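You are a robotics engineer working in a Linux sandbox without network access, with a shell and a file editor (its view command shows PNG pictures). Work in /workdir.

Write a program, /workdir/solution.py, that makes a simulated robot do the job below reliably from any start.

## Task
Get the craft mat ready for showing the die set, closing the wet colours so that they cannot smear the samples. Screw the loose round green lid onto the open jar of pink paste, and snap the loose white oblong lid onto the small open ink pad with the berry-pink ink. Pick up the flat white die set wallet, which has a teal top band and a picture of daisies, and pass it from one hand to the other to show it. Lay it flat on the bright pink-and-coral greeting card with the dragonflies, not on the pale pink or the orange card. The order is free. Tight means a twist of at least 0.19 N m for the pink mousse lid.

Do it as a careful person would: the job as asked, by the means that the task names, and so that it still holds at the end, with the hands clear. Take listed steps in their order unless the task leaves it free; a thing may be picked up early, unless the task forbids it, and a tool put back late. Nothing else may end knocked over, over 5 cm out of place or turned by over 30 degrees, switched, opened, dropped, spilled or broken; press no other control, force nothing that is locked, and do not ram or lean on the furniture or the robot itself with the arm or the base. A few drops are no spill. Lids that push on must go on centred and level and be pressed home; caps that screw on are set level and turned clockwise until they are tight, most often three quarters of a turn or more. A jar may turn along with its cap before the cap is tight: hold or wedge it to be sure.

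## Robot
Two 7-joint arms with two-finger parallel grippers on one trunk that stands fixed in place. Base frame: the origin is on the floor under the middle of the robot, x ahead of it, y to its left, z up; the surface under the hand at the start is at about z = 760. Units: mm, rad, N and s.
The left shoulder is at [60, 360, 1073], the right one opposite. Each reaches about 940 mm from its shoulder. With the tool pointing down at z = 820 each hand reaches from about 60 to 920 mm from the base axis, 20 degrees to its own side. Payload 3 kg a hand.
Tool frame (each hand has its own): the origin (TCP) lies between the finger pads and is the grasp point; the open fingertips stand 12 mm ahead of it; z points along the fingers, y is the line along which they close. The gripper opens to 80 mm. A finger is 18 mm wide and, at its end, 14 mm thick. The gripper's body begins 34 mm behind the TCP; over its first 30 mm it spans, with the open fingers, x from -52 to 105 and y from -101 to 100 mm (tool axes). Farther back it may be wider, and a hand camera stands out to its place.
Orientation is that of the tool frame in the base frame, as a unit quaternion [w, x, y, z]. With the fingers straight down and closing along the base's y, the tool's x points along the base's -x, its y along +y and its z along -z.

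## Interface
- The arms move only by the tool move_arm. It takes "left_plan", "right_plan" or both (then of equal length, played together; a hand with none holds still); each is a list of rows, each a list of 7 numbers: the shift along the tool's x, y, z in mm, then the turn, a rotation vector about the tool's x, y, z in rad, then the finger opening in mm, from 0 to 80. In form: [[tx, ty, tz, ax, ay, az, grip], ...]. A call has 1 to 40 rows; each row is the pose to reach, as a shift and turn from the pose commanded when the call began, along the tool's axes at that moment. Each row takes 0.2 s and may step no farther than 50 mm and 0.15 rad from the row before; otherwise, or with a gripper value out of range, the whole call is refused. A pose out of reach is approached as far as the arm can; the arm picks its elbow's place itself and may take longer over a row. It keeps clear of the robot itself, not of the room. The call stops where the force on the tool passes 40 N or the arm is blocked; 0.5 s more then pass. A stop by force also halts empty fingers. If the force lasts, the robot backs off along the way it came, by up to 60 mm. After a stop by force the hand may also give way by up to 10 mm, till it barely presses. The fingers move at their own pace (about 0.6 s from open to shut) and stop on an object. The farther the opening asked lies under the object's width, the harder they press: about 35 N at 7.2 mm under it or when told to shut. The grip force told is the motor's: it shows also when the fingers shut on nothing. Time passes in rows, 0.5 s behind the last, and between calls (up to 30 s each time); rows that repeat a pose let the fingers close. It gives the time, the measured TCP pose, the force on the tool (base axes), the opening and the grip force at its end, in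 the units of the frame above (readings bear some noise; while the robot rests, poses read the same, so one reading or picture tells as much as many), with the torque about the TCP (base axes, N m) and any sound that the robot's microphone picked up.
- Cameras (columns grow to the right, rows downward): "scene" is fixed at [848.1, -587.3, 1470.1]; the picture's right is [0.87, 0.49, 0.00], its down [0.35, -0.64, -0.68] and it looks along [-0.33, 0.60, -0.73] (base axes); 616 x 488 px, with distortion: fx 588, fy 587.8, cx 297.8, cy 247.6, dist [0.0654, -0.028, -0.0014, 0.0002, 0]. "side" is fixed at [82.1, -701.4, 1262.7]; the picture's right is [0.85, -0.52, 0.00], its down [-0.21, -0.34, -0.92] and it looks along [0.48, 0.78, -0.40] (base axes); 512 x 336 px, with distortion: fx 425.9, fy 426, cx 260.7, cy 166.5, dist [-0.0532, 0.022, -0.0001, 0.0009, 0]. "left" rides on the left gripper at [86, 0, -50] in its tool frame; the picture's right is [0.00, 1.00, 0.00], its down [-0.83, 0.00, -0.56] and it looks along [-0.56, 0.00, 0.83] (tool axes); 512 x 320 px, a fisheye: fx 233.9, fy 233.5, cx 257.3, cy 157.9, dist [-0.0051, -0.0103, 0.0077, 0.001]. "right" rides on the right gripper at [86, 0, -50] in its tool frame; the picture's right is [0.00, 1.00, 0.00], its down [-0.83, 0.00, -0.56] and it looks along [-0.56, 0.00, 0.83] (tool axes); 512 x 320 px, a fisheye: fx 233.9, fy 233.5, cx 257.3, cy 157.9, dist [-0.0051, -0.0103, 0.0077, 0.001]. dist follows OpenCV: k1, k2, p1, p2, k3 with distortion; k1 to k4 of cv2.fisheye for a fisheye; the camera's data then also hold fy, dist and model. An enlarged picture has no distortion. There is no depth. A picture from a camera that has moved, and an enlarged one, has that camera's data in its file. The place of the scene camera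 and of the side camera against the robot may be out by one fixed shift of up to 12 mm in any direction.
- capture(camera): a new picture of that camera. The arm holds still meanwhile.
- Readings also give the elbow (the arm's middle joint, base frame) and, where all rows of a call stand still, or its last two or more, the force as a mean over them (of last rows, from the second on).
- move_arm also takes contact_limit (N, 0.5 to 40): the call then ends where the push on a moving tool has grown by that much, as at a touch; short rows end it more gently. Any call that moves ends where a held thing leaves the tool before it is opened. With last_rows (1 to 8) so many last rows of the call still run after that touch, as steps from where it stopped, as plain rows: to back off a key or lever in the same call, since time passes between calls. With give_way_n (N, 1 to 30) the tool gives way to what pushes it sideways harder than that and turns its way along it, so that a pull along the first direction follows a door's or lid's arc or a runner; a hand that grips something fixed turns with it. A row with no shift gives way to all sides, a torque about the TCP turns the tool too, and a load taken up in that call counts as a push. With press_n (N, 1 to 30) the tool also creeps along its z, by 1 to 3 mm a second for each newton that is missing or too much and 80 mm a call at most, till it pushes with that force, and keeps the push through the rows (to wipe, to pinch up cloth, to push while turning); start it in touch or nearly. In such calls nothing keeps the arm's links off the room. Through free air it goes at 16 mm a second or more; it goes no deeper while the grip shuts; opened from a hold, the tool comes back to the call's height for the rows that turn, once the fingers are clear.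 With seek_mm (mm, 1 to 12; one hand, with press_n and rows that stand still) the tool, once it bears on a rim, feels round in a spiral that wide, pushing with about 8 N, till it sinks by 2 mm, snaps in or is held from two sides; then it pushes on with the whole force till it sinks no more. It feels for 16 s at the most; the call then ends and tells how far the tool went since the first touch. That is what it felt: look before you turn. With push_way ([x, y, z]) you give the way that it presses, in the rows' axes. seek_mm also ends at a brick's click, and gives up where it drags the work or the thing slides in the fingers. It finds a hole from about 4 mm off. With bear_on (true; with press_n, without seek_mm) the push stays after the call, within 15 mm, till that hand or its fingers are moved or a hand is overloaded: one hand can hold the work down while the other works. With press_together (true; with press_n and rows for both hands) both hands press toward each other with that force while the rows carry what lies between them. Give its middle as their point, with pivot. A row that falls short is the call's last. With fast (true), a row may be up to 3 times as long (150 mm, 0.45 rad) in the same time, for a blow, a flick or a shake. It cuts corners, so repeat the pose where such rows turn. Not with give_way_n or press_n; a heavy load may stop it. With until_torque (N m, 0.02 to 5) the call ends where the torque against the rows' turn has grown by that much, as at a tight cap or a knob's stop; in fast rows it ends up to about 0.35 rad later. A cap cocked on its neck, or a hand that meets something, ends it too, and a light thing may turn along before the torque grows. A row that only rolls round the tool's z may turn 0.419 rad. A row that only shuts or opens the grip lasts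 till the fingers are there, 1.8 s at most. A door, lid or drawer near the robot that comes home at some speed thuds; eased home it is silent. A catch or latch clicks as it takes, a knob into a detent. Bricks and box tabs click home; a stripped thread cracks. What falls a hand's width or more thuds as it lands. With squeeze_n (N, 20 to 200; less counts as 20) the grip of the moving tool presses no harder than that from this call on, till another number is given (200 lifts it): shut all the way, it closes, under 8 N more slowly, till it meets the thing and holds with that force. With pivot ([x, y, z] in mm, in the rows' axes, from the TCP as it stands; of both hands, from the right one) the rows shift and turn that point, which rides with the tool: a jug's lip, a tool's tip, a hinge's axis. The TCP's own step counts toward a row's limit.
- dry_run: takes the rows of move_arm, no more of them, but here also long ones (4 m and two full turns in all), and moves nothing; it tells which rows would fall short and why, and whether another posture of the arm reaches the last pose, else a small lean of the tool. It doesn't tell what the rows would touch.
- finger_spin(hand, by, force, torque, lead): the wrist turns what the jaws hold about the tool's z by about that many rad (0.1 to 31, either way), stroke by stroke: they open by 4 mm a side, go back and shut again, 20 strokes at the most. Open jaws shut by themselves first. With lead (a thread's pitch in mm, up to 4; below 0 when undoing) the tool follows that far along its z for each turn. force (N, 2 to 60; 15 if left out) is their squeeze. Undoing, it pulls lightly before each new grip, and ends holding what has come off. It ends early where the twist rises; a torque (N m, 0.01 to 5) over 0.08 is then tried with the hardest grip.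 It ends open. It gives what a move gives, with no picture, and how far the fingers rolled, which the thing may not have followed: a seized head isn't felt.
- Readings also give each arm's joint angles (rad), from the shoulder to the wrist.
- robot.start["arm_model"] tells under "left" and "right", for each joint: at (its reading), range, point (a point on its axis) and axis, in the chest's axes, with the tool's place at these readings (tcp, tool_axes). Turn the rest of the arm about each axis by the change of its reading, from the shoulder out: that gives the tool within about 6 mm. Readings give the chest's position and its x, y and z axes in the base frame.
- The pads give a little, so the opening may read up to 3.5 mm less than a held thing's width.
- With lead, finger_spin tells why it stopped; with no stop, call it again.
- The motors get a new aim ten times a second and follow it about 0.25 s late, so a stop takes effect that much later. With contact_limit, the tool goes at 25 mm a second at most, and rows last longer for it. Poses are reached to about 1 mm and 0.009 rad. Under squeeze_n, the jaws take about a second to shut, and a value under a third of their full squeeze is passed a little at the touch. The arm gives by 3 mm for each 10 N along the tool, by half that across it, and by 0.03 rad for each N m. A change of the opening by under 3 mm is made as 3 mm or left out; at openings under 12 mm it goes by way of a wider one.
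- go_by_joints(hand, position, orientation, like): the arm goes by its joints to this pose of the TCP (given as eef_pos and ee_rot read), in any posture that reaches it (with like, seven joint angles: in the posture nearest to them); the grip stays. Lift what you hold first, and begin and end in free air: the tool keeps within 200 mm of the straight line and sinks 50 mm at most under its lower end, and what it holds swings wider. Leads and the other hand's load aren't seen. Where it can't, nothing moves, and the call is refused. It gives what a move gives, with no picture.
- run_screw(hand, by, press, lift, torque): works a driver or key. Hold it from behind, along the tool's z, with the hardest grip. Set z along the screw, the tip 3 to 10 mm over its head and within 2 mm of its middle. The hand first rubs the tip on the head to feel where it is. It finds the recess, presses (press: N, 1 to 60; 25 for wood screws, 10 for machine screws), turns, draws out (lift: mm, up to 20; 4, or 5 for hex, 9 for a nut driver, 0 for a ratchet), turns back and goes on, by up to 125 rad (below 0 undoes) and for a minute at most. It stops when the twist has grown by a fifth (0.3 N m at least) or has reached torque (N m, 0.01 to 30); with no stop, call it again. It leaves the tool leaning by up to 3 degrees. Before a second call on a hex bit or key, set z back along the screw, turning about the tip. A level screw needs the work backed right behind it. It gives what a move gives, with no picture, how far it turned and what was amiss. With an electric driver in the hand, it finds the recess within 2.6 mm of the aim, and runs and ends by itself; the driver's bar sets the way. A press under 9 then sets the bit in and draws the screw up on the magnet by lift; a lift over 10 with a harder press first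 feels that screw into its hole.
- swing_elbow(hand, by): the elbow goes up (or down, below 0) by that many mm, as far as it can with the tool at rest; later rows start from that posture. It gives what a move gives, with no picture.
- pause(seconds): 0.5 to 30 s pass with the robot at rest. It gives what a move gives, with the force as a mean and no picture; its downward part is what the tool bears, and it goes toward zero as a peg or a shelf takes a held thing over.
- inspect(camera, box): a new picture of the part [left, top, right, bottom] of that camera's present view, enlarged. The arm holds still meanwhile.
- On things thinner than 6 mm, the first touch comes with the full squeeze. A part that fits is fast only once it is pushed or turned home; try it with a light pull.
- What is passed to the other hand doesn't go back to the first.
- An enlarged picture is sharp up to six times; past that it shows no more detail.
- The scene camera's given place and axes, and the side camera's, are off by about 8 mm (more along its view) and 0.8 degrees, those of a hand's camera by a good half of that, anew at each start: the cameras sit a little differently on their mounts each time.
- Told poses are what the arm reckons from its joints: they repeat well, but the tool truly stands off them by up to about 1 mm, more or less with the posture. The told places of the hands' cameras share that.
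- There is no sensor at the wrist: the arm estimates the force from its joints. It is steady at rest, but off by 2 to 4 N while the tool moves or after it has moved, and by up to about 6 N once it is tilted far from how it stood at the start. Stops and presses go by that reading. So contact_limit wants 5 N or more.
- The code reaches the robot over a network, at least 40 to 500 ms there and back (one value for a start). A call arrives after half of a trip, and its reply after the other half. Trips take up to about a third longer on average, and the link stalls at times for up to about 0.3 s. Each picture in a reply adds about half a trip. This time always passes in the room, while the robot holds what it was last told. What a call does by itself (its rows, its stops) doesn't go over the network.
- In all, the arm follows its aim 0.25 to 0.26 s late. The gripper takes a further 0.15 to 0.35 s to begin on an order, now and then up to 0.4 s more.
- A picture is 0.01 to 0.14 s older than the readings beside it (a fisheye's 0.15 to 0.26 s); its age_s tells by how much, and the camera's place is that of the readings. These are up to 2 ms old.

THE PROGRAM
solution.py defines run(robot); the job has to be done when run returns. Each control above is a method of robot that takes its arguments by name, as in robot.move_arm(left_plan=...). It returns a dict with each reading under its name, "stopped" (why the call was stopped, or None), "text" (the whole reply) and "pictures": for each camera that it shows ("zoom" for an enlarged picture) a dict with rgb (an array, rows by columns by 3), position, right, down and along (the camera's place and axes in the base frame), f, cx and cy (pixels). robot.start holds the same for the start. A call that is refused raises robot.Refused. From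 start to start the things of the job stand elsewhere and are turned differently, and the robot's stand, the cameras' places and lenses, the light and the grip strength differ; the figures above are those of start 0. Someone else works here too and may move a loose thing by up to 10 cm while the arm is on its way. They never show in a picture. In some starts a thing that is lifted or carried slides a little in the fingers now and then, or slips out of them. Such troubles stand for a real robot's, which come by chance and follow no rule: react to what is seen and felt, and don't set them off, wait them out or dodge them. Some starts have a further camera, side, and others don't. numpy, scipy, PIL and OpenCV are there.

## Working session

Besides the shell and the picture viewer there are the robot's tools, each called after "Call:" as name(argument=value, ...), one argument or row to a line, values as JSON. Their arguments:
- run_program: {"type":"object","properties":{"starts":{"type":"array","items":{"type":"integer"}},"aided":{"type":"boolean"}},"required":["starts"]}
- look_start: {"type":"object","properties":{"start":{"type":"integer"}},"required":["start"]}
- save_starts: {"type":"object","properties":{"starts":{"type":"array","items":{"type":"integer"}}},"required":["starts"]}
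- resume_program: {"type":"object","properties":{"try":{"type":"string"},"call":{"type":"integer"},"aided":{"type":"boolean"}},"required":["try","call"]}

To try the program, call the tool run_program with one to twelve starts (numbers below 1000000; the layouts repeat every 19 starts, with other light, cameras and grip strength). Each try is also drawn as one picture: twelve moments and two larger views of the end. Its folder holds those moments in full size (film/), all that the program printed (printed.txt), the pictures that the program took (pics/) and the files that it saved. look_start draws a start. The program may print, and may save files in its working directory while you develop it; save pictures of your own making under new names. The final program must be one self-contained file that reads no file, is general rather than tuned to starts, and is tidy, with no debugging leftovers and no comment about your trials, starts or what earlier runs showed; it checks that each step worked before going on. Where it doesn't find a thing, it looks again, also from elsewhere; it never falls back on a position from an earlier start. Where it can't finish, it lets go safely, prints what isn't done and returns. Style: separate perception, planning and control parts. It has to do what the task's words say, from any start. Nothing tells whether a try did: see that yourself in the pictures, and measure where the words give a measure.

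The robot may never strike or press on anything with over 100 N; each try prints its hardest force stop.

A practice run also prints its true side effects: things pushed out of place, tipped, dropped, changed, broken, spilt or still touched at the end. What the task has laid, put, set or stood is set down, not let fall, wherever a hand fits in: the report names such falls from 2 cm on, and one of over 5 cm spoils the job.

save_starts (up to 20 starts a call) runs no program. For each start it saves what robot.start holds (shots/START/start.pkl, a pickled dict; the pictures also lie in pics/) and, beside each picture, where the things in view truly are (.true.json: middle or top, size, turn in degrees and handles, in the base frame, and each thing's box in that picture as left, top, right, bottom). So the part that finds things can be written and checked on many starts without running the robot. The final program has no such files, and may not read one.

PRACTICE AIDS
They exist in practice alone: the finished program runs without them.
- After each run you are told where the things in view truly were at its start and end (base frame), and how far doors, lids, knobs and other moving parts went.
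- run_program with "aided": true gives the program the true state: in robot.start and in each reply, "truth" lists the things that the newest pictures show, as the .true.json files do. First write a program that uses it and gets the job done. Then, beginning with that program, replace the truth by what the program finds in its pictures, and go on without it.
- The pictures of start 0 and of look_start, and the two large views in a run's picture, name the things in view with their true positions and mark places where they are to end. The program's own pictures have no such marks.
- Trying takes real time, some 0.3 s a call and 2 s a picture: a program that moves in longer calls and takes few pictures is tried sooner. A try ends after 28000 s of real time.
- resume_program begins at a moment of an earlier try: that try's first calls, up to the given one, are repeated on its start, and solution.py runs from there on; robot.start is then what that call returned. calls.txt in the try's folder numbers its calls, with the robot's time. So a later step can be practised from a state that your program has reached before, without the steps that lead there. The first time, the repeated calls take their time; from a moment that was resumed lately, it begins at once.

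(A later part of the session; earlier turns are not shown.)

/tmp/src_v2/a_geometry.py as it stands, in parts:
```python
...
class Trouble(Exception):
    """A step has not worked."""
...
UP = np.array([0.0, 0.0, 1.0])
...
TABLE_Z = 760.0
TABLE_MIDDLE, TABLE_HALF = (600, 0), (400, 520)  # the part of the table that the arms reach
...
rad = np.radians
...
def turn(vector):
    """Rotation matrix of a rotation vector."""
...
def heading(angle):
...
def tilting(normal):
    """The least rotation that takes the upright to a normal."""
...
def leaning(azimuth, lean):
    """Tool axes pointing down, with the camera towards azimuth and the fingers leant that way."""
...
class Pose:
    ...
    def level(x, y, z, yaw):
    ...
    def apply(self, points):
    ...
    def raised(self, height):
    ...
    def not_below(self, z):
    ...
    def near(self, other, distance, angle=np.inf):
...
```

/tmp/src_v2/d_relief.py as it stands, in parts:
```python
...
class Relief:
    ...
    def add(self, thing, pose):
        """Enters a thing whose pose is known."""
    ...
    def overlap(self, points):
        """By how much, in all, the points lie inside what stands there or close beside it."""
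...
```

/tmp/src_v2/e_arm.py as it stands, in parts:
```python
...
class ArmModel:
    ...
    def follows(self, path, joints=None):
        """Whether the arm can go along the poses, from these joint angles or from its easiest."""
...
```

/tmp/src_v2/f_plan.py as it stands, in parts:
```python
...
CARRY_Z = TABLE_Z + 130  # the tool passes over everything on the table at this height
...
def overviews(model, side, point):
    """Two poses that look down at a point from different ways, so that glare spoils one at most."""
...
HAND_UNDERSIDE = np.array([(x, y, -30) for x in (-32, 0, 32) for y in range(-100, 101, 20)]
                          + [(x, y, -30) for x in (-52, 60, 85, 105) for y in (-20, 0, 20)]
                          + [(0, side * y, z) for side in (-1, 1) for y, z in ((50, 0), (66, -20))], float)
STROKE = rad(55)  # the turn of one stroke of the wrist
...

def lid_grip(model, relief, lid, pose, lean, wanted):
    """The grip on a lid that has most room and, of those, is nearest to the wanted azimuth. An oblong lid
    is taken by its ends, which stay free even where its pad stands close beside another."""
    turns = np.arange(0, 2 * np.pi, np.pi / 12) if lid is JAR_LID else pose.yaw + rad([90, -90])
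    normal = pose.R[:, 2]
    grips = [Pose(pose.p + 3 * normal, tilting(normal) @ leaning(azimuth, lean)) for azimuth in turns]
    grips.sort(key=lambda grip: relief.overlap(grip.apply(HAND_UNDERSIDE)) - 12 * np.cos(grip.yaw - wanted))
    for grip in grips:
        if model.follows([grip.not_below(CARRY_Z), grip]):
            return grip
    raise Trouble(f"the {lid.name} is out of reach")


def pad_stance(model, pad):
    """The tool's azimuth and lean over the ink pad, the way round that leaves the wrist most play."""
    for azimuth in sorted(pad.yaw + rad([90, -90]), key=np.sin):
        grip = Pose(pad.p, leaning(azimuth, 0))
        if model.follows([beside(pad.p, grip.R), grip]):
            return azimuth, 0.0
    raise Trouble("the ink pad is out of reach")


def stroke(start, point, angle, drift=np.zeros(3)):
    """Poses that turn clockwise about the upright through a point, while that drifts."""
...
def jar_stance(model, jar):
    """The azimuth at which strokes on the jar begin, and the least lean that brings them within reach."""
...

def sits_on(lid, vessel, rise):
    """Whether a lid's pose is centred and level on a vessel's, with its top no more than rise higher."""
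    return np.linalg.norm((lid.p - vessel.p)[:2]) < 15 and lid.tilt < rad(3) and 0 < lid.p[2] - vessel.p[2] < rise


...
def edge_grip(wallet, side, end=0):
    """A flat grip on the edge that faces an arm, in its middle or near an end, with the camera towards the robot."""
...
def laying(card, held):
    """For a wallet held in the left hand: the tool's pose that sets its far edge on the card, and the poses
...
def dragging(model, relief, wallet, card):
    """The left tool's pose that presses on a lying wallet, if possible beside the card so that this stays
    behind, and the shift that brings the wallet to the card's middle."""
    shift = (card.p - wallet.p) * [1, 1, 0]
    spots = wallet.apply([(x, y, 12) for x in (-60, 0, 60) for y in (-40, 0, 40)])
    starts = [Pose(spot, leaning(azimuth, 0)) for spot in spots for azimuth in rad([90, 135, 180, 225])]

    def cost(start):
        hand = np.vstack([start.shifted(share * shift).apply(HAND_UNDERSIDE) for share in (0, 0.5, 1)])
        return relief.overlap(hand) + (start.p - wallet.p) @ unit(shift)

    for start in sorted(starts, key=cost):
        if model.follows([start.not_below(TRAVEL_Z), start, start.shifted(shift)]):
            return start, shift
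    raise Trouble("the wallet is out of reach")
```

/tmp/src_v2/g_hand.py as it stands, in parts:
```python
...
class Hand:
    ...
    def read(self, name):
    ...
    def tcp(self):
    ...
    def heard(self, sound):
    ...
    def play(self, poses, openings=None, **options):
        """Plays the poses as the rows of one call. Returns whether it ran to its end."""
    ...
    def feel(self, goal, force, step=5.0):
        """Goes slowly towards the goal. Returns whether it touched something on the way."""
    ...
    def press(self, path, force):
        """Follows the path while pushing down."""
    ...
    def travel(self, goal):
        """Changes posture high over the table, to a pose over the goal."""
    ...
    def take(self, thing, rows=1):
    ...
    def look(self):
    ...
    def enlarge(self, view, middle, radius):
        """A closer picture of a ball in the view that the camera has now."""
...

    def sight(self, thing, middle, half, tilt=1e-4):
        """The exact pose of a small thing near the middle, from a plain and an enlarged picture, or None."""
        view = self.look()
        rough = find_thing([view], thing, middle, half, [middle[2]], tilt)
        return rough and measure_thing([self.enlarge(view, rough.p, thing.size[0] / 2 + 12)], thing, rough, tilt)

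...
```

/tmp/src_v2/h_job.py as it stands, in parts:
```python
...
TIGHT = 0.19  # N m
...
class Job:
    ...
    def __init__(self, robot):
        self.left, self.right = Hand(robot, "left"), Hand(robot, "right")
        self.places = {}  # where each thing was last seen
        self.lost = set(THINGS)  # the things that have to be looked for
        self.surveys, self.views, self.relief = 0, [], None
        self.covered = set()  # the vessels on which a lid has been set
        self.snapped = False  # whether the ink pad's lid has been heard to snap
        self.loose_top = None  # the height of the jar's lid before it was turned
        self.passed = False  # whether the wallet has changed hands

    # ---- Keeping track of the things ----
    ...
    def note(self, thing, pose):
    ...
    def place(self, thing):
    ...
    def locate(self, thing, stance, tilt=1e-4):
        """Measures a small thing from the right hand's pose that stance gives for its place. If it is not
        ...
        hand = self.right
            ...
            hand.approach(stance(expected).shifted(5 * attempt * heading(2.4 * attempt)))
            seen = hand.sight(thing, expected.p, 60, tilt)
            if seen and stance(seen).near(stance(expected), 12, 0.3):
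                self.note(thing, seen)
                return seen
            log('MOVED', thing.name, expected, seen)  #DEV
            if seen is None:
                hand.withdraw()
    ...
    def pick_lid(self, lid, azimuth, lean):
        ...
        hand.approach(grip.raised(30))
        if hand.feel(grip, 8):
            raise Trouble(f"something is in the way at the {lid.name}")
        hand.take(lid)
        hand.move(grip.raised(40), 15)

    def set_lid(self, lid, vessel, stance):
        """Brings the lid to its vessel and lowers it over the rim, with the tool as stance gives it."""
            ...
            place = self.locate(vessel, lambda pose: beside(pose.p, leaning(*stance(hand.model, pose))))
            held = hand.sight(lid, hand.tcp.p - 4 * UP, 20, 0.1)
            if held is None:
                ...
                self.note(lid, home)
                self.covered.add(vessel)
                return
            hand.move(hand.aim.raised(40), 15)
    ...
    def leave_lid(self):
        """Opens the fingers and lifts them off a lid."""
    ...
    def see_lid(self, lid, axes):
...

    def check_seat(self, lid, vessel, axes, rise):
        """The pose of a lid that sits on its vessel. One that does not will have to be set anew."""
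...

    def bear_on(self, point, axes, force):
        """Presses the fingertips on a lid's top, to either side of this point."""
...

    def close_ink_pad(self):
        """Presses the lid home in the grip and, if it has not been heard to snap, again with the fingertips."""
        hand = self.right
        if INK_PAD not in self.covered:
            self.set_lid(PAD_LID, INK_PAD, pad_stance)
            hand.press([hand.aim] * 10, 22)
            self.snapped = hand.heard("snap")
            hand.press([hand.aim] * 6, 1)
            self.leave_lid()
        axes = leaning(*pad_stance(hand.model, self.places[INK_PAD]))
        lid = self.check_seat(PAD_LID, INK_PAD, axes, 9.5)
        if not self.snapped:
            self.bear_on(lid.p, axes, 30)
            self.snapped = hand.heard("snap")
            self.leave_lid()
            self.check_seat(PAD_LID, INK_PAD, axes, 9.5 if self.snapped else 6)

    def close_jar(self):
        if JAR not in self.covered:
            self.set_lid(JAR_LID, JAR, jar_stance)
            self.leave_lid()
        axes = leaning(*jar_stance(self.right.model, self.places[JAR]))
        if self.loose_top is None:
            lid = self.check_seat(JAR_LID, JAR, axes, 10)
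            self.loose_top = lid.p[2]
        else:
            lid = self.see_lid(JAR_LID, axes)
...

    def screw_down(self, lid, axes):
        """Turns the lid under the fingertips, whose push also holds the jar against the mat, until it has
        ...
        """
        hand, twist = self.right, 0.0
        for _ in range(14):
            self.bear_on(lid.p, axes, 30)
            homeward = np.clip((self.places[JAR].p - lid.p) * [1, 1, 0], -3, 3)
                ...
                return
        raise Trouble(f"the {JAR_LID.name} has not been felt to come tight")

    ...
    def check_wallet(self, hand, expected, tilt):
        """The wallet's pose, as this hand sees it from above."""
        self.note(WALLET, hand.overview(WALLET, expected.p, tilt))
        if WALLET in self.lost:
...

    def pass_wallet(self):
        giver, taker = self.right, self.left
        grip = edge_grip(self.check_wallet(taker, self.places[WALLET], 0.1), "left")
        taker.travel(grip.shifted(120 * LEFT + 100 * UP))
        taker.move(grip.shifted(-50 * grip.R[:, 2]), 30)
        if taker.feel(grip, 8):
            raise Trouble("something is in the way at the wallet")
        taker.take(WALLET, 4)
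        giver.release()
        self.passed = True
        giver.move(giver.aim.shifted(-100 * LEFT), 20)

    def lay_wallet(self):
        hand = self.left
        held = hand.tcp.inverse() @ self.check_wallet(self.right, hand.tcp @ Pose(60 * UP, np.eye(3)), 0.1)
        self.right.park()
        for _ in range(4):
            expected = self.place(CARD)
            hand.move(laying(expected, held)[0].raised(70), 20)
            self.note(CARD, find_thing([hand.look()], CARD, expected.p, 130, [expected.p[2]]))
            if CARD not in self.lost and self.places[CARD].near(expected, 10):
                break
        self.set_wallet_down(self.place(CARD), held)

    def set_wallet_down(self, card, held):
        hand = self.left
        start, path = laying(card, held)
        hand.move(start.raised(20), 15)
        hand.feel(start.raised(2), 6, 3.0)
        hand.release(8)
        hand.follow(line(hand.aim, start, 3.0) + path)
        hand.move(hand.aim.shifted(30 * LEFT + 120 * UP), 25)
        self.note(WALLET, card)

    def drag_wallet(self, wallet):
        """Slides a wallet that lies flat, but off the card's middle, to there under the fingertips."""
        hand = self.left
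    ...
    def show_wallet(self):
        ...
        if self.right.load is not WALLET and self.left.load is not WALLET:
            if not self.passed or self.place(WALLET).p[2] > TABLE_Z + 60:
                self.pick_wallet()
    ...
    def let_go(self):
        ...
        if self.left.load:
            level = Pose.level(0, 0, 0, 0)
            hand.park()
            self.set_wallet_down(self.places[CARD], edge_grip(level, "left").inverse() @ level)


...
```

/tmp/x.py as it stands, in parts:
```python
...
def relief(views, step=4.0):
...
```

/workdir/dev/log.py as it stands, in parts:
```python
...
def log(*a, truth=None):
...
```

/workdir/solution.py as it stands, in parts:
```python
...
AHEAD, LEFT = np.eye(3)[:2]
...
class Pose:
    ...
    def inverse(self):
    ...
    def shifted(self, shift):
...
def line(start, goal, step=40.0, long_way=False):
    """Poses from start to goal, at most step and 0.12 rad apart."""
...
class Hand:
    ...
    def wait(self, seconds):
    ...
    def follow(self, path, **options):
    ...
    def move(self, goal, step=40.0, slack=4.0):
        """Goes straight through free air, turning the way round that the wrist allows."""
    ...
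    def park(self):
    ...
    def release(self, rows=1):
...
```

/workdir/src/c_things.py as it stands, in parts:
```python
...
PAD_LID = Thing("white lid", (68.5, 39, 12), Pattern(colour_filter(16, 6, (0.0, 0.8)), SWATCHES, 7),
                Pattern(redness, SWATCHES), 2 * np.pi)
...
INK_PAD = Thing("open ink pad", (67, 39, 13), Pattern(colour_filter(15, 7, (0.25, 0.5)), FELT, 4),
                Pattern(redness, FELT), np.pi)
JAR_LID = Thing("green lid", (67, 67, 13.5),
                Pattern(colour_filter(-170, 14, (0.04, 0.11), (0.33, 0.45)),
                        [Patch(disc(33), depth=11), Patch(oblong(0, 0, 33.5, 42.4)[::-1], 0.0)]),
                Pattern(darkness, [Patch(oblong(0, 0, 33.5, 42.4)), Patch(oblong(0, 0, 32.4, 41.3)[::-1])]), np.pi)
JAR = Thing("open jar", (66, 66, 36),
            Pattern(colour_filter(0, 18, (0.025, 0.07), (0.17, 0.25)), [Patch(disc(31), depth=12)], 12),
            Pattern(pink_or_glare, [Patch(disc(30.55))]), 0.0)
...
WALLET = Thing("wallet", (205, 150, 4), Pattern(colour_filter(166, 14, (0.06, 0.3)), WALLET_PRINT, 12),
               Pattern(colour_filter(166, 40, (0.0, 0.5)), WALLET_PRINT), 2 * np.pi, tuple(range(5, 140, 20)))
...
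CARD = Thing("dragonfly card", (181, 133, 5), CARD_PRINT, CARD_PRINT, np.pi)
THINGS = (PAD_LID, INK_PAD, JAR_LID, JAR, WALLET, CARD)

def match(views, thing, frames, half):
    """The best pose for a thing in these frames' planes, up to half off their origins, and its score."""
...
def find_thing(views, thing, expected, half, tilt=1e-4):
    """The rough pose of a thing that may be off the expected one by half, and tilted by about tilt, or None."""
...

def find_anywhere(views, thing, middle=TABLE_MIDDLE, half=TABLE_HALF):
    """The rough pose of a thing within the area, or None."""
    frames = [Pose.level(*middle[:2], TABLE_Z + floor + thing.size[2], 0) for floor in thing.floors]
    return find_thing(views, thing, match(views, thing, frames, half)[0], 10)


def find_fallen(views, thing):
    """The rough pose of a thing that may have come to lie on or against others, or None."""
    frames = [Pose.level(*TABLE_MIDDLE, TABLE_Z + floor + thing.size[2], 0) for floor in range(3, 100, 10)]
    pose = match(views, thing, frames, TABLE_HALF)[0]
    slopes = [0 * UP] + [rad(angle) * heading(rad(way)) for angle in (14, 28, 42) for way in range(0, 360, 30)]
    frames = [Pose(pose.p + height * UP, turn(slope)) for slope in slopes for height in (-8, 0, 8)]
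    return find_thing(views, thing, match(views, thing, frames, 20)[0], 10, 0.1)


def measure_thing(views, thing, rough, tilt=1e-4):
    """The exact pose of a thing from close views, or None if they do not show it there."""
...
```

```bash
cd /workdir && cat > /tmp/ed.py <<'EOF'
def sub(path, a, b):
    s = open(path).read(); assert s.count(a) == 1, (path, a, s.count(a)); open(path, 'w').write(s.replace(a, b))
def between(path, a, b, new):
    s = open(path).read(); i = s.index(a); j = s.index(b, i) if b else len(s); open(path, 'w').write(s[:i] + new + s[j:])
EOF
python3 - <<'EOF'
exec(open('/tmp/ed.py').read())
between('src/c_things.py', 'def find_anywhere(', 'def measure_thing(', '''def find_anywhere(views, thing, middle=TABLE_MIDDLE, half=TABLE_HALF):
    """The rough pose of a thing within the area, or None. A lid may also have fallen on or against others."""
    def levels(floors):
        return [Pose.level(*middle[:2], TABLE_Z + floor + thing.size[2], 0) for floor in floors]

    pose, score = match(views, thing, levels(thing.floors), half)
    if score < 0.78 and thing in LIDS:
        pose, score = match(views, thing, levels(range(3, 70, 12)), half)
    if score < 0.78 and thing in LIDS:
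        slopes = [turn(rad(angle) * heading(rad(way))) for angle in (20, 40) for way in range(0, 360, 30)]
        frames = [Pose(pose.p + height * UP, axes) for axes in [np.eye(3), *slopes] for height in (-8, 0, 8)]
        return find_thing(views, thing, match(views, thing, frames, 20)[0], 10, 0.1)
    return find_thing(views, thing, pose, 10)


''')
sub('src/c_things.py', "THINGS = (PAD_LID, INK_PAD, JAR_LID, JAR, WALLET, CARD)", "LIDS = (PAD_LID, JAR_LID)\nTHINGS = (*LIDS, INK_PAD, JAR, WALLET, CARD)")

# ---- planning
between('src/f_plan.py', 'def lid_grip(', 'def pad_stance(', '''def lid_grip(model, relief, lid, pose, lean, wanted):
    """The grip on a lid, as deep as its floor allows, that has most room and is nearest to the wanted azimuth.
    An oblong lid is taken by its ends, which stay free even where its pad stands close beside another."""
    if pose.p[2] < TABLE_Z + lid.size[2] - 5:
        raise Trouble(f"the {lid.name} lies upside down")
    turns = np.arange(0, 2 * np.pi, np.pi / 12) if lid is JAR_LID else pose.yaw + rad([90, -90])
    point = pose.apply((1.2 + 12 * np.cos(lean) + 9 * np.sin(lean) - lid.size[2]) * UP)
    grips = [Pose(point, tilting(pose.R[:, 2]) @ leaning(azimuth, lean)) for azimuth in turns]

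    def cost(grip):
        return relief.overlap(grip.apply(HAND_UNDERSIDE)) + 200 * grip.R[2, 1] ** 2 - 12 * np.cos(grip.yaw - wanted)

    for grip in sorted(grips, key=cost):
        if model.follows([grip.not_below(CARRY_Z), grip]):
            return grip
    raise Trouble(f"the {lid.name} is out of reach")


''')
between('src/f_plan.py', 'def sits_on(', '\n\n# =====', '''def sits_on(lid, vessel):
    """Whether a lid's pose is centred and level on a vessel's."""
    return np.linalg.norm((lid.p - vessel.p)[:2]) < 10 and lid.tilt < rad(3) and 0 < lid.p[2] - vessel.p[2] < 10
''')

# ---- hand
between('src/g_hand.py', '    def sight(', None, '''    def sight(self, thing, expected, half, tilt=1e-4):
        """The exact pose of a small thing near the expected one, from a plain and an enlarged picture, or None."""
        view = self.look()
        rough = find_thing([view], thing, expected, half, tilt)
        return rough and measure_thing([self.enlarge(view, rough.p, thing.size[0] / 2 + 12)], thing, rough, tilt)

    def overview(self, thing, expected, tilt):
        """The exact pose of a large thing near the expected one, from two views high over it, or None."""
        views = []
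        for pose in overviews(self.model, self.side, expected.p):
            self.travel(pose)
            views.append(self.look())
        rough = find_thing(views, thing, expected, 130, tilt) if views else None
        return rough and measure_thing(views, thing, rough, tilt)
''')

# ---- job
J = 'src/h_job.py'
sub(J, "        self.covered = set()  # the vessels on which a lid has been set\n", "")
sub(J, "seen = hand.sight(thing, expected.p, 60, tilt)", "seen = hand.sight(thing, expected, 60, tilt)")
sub(J, """            self.note(thing, seen)
        raise Trouble(f"the {thing.name} cannot""", """            self.note(thing, seen)
        self.lost.add(thing)
        raise Trouble(f"the {thing.name} cannot""")
sub(J, """        if hand.feel(grip, 8):
            raise Trouble(f"something is in the way at the {lid.name}")
        hand.take(lid)
""", """        if hand.feel(grip, 6, 3.0):
            if not hand.tcp.near(grip, 7):
                raise Trouble(f"something is in the way at the {lid.name}")
            hand.play([hand.aim.raised(1)])
        hand.take(lid)
""")
sub(J, "held = hand.sight(lid, hand.tcp.p - 4 * UP, 20, 0.1)", "held = hand.sight(lid, Pose.level(*hand.tcp.p - 3 * UP, 0), 20, 0.1)")
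sub(J, "                self.covered.add(vessel)\n", "")
between(J, "    def check_seat(", "    def bear_on(", '''    def is_seated(self, lid, vessel, stance):
        """Whether the lid is seen to sit on its vessel."""
        if self.right.load or not self.place(lid).near(self.place(vessel), 25):
            return False
        pose = self.see_lid(lid, leaning(*stance(self.right.model, self.places[vessel])))
        log('SEAT', lid.name, pose.p - self.places[vessel].p, np.degrees(pose.tilt))  #DEV
        return sits_on(pose, self.places[vessel])

    def check_seat(self, lid, vessel, stance):
        if not self.is_seated(lid, vessel, stance):
            raise Trouble(f"the {lid.name} does not sit on its place")

''')
between(J, "    def close_ink_pad(", "    def screw_down(", '''    def close_ink_pad(self):
        """Presses the lid home in the grip and, if it has not been heard to snap, again with the fingertips."""
        hand = self.right
        if not self.is_seated(PAD_LID, INK_PAD, pad_stance):
            self.set_lid(PAD_LID, INK_PAD, pad_stance)
            hand.press([hand.aim] * 10, 22)
            self.snapped = hand.heard("snap")
            hand.press([hand.aim] * 6, 1)
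            self.leave_lid()
            self.check_seat(PAD_LID, INK_PAD, pad_stance)
        if not self.snapped:
            self.bear_on(self.places[PAD_LID].p, leaning(*pad_stance(hand.model, self.places[INK_PAD])), 30)
            self.snapped = hand.heard("snap")
            self.leave_lid()
            self.check_seat(PAD_LID, INK_PAD, pad_stance)

    def close_jar(self):
        if self.loose_top is None:
            if not self.is_seated(JAR_LID, JAR, jar_stance):
                self.set_lid(JAR_LID, JAR, jar_stance)
                self.leave_lid()
                self.check_seat(JAR_LID, JAR, jar_stance)
            self.loose_top = self.places[JAR_LID].p[2]
        self.screw_down(leaning(*jar_stance(self.right.model, self.places[JAR])))

''')
sub(J, "def screw_down(self, lid, axes):", "def screw_down(self, axes):")
sub(J, """        hand, twist = self.right, 0.0
""", """        hand, twist = self.right, 0.0
        lid = self.see_lid(JAR_LID, axes)
""")
sub(J, "hand.overview(WALLET, expected.p, tilt)", "hand.overview(WALLET, expected, tilt)")
sub(J, "self.check_wallet(self.right, hand.tcp @ Pose(60 * UP, np.eye(3)), 0.1)", "self.check_wallet(self.right, self.places[WALLET], 0.1)")
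sub(J, "find_thing([hand.look()], CARD, expected.p, 130, [expected.p[2]])", "find_thing([hand.look()], CARD, expected, 130)")
EOF
grep -n "def lay_wallet" -A14 src/h_job.py
```

```text
250:    def lay_wallet(self):
251-        hand = self.left
252-        held = hand.tcp.inverse() @ self.check_wallet(self.right, self.places[WALLET], 0.1)
253-        self.right.park()
254-        for _ in range(4):
255-            expected = self.place(CARD)
256-            hand.move(laying(expected, held)[0].raised(70), 20)
257-            self.note(CARD, find_thing([hand.look()], CARD, expected, 130))
258-            if CARD not in self.lost and self.places[CARD].near(expected, 10):
259-                break
260-        self.set_wallet_down(self.place(CARD), held)
261-
262-    def set_wallet_down(self, card, held):
263-        hand = self.left
264-        start, path = laying(card, held)
```

```bash
cd /workdir && python3 - <<'EOF'
exec(open('/tmp/ed.py').read())
J = 'src/h_job.py'
sub(J, "        self.passed = False  # whether the wallet has changed hands\n", "        self.held = None  # the wallet's pose in the left hand's frame, once it has been passed\n")
between(J, "        hand, twist = self.right, 0.0", "        raise Trouble(f\"the {JAR_LID.name} has not", '''        hand, twist = self.right, 0.0
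        for _ in range(15):
            lid = self.see_lid(JAR_LID, axes)
            log('LID', lid.p - self.places[JAR].p, 'sunk', round(self.loose_top - lid.p[2], 1), 'twist', round(twist, 2))  #DEV
            if twist >= TIGHT and lid.p[2] < self.loose_top - 1.2 and lid.tilt < rad(3):
                return
            self.bear_on(lid.p, axes, 30)
            homeward = np.clip((self.places[JAR].p - lid.p) * [1, 1, 0], -3, 3)
            hand.press(stroke(hand.aim, lid.p, STROKE if twist < TIGHT / 2 else STROKE / 4, homeward), 30)
            twist = hand.read("wrist_torque")[2]
            hand.wait(5)
            twist -= hand.read("wrist_torque")[2]
            self.leave_lid()
''')
between(J, "    def pass_wallet(", "    def drag_wallet(", '''    def pass_wallet(self):
        giver, taker = self.right, self.left
        wallet = self.check_wallet(taker, self.places[WALLET], 0.1)
        grip = edge_grip(wallet, "left")
        taker.travel(grip.shifted(120 * LEFT + 100 * UP))
        taker.move(grip.shifted(-50 * grip.R[:, 2]), 30)
        if taker.feel(grip, 8):
            raise Trouble("something is in the way at the wallet")
        taker.take(WALLET, 4)
        self.held = grip.inverse() @ wallet
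        giver.release()
        giver.move(giver.aim.shifted(-100 * LEFT), 20)

    def lay_wallet(self):
        hand = self.left
        self.held = hand.tcp.inverse() @ self.check_wallet(self.right, hand.tcp @ self.held, 0.1)
        self.right.park()
        for _ in range(4):
            expected = self.place(CARD)
            hand.move(laying(expected, self.held)[0].raised(70), 20)
            self.note(CARD, find_thing([hand.look()], CARD, expected, 130))
            if CARD not in self.lost and self.places[CARD].near(expected, 10):
                break
        self.set_wallet_down(self.place(CARD))

    def set_wallet_down(self, card):
        hand = self.left
        start, path = laying(card, self.held)
        hand.move(start.raised(20), 15)
        hand.feel(start.raised(2), 6, 3.0)
        hand.release(8)
        self.note(WALLET, card)
        hand.follow(line(hand.aim, start, 3.0) + path)
        hand.move(hand.aim.shifted(30 * LEFT + 120 * UP), 25)

''')
sub(J, "if not self.passed or self.place(WALLET)", "if self.held is None or self.place(WALLET)")
sub(J, """            level = Pose.level(0, 0, 0, 0)
            hand.park()
            self.set_wallet_down(self.places[CARD], edge_grip(level, "left").inverse() @ level)
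""", """            hand.park()
            self.set_wallet_down(self.places[CARD])
""")
P = 'src/f_plan.py'
sub(P, """    shift = (card.p - wallet.p) * [1, 1, 0]
""", """    if wallet.tilt > rad(7) or not wallet.near(card, 70):
        raise Trouble("the wallet lies where the fingers cannot get it")
    shift = (card.p - wallet.p) * [1, 1, 0]
""")
EOF
cat > dev/faults2.py <<'EOF'
FAULTS = {
 223: dict(only='jar', drop=('JAR_LID', 'right', 3, 0.45)),
 225: dict(only='jar', drop=('JAR_LID', 'right', 4, 1.0)),
 226: dict(only='jar', drop=('JAR_LID', 'right', 5, 1.0)),
 227: dict(only='jar', drop=('JAR_LID', 'right', 5, 0.5)),
 228: dict(only='jar', drop=('JAR_LID', 'right', 4, 1.0)),
 229: dict(only='ink', drop=('PAD_LID', 'right', 5, 1.0)),
 230: dict(only='ink', drop=('PAD_LID', 'right', 5, 0.6)),
 231: dict(shift=dict(PAD_LID=(60, -70, 30), JAR_LID=(-40, -80, 0), INK_PAD=(-60, 70, -25), JAR=(-30, -90, 0), WALLET=(20, -30, 5), CARD=(-50, 80, 20))),
 232: dict(shift=dict(PAD_LID=(-20, 25, -15), JAR_LID=(70, -60, 0), INK_PAD=(25, 20, 15), JAR=(-25, 30, 0), WALLET=(-20, -80, -10), CARD=(30, -20, -10))),
}
EOF
cat src/*.py dev/log.py dev/faults2.py dev/fault.py > solution.py && python3 -B -c "import solution"
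```

```text
(no output)
```

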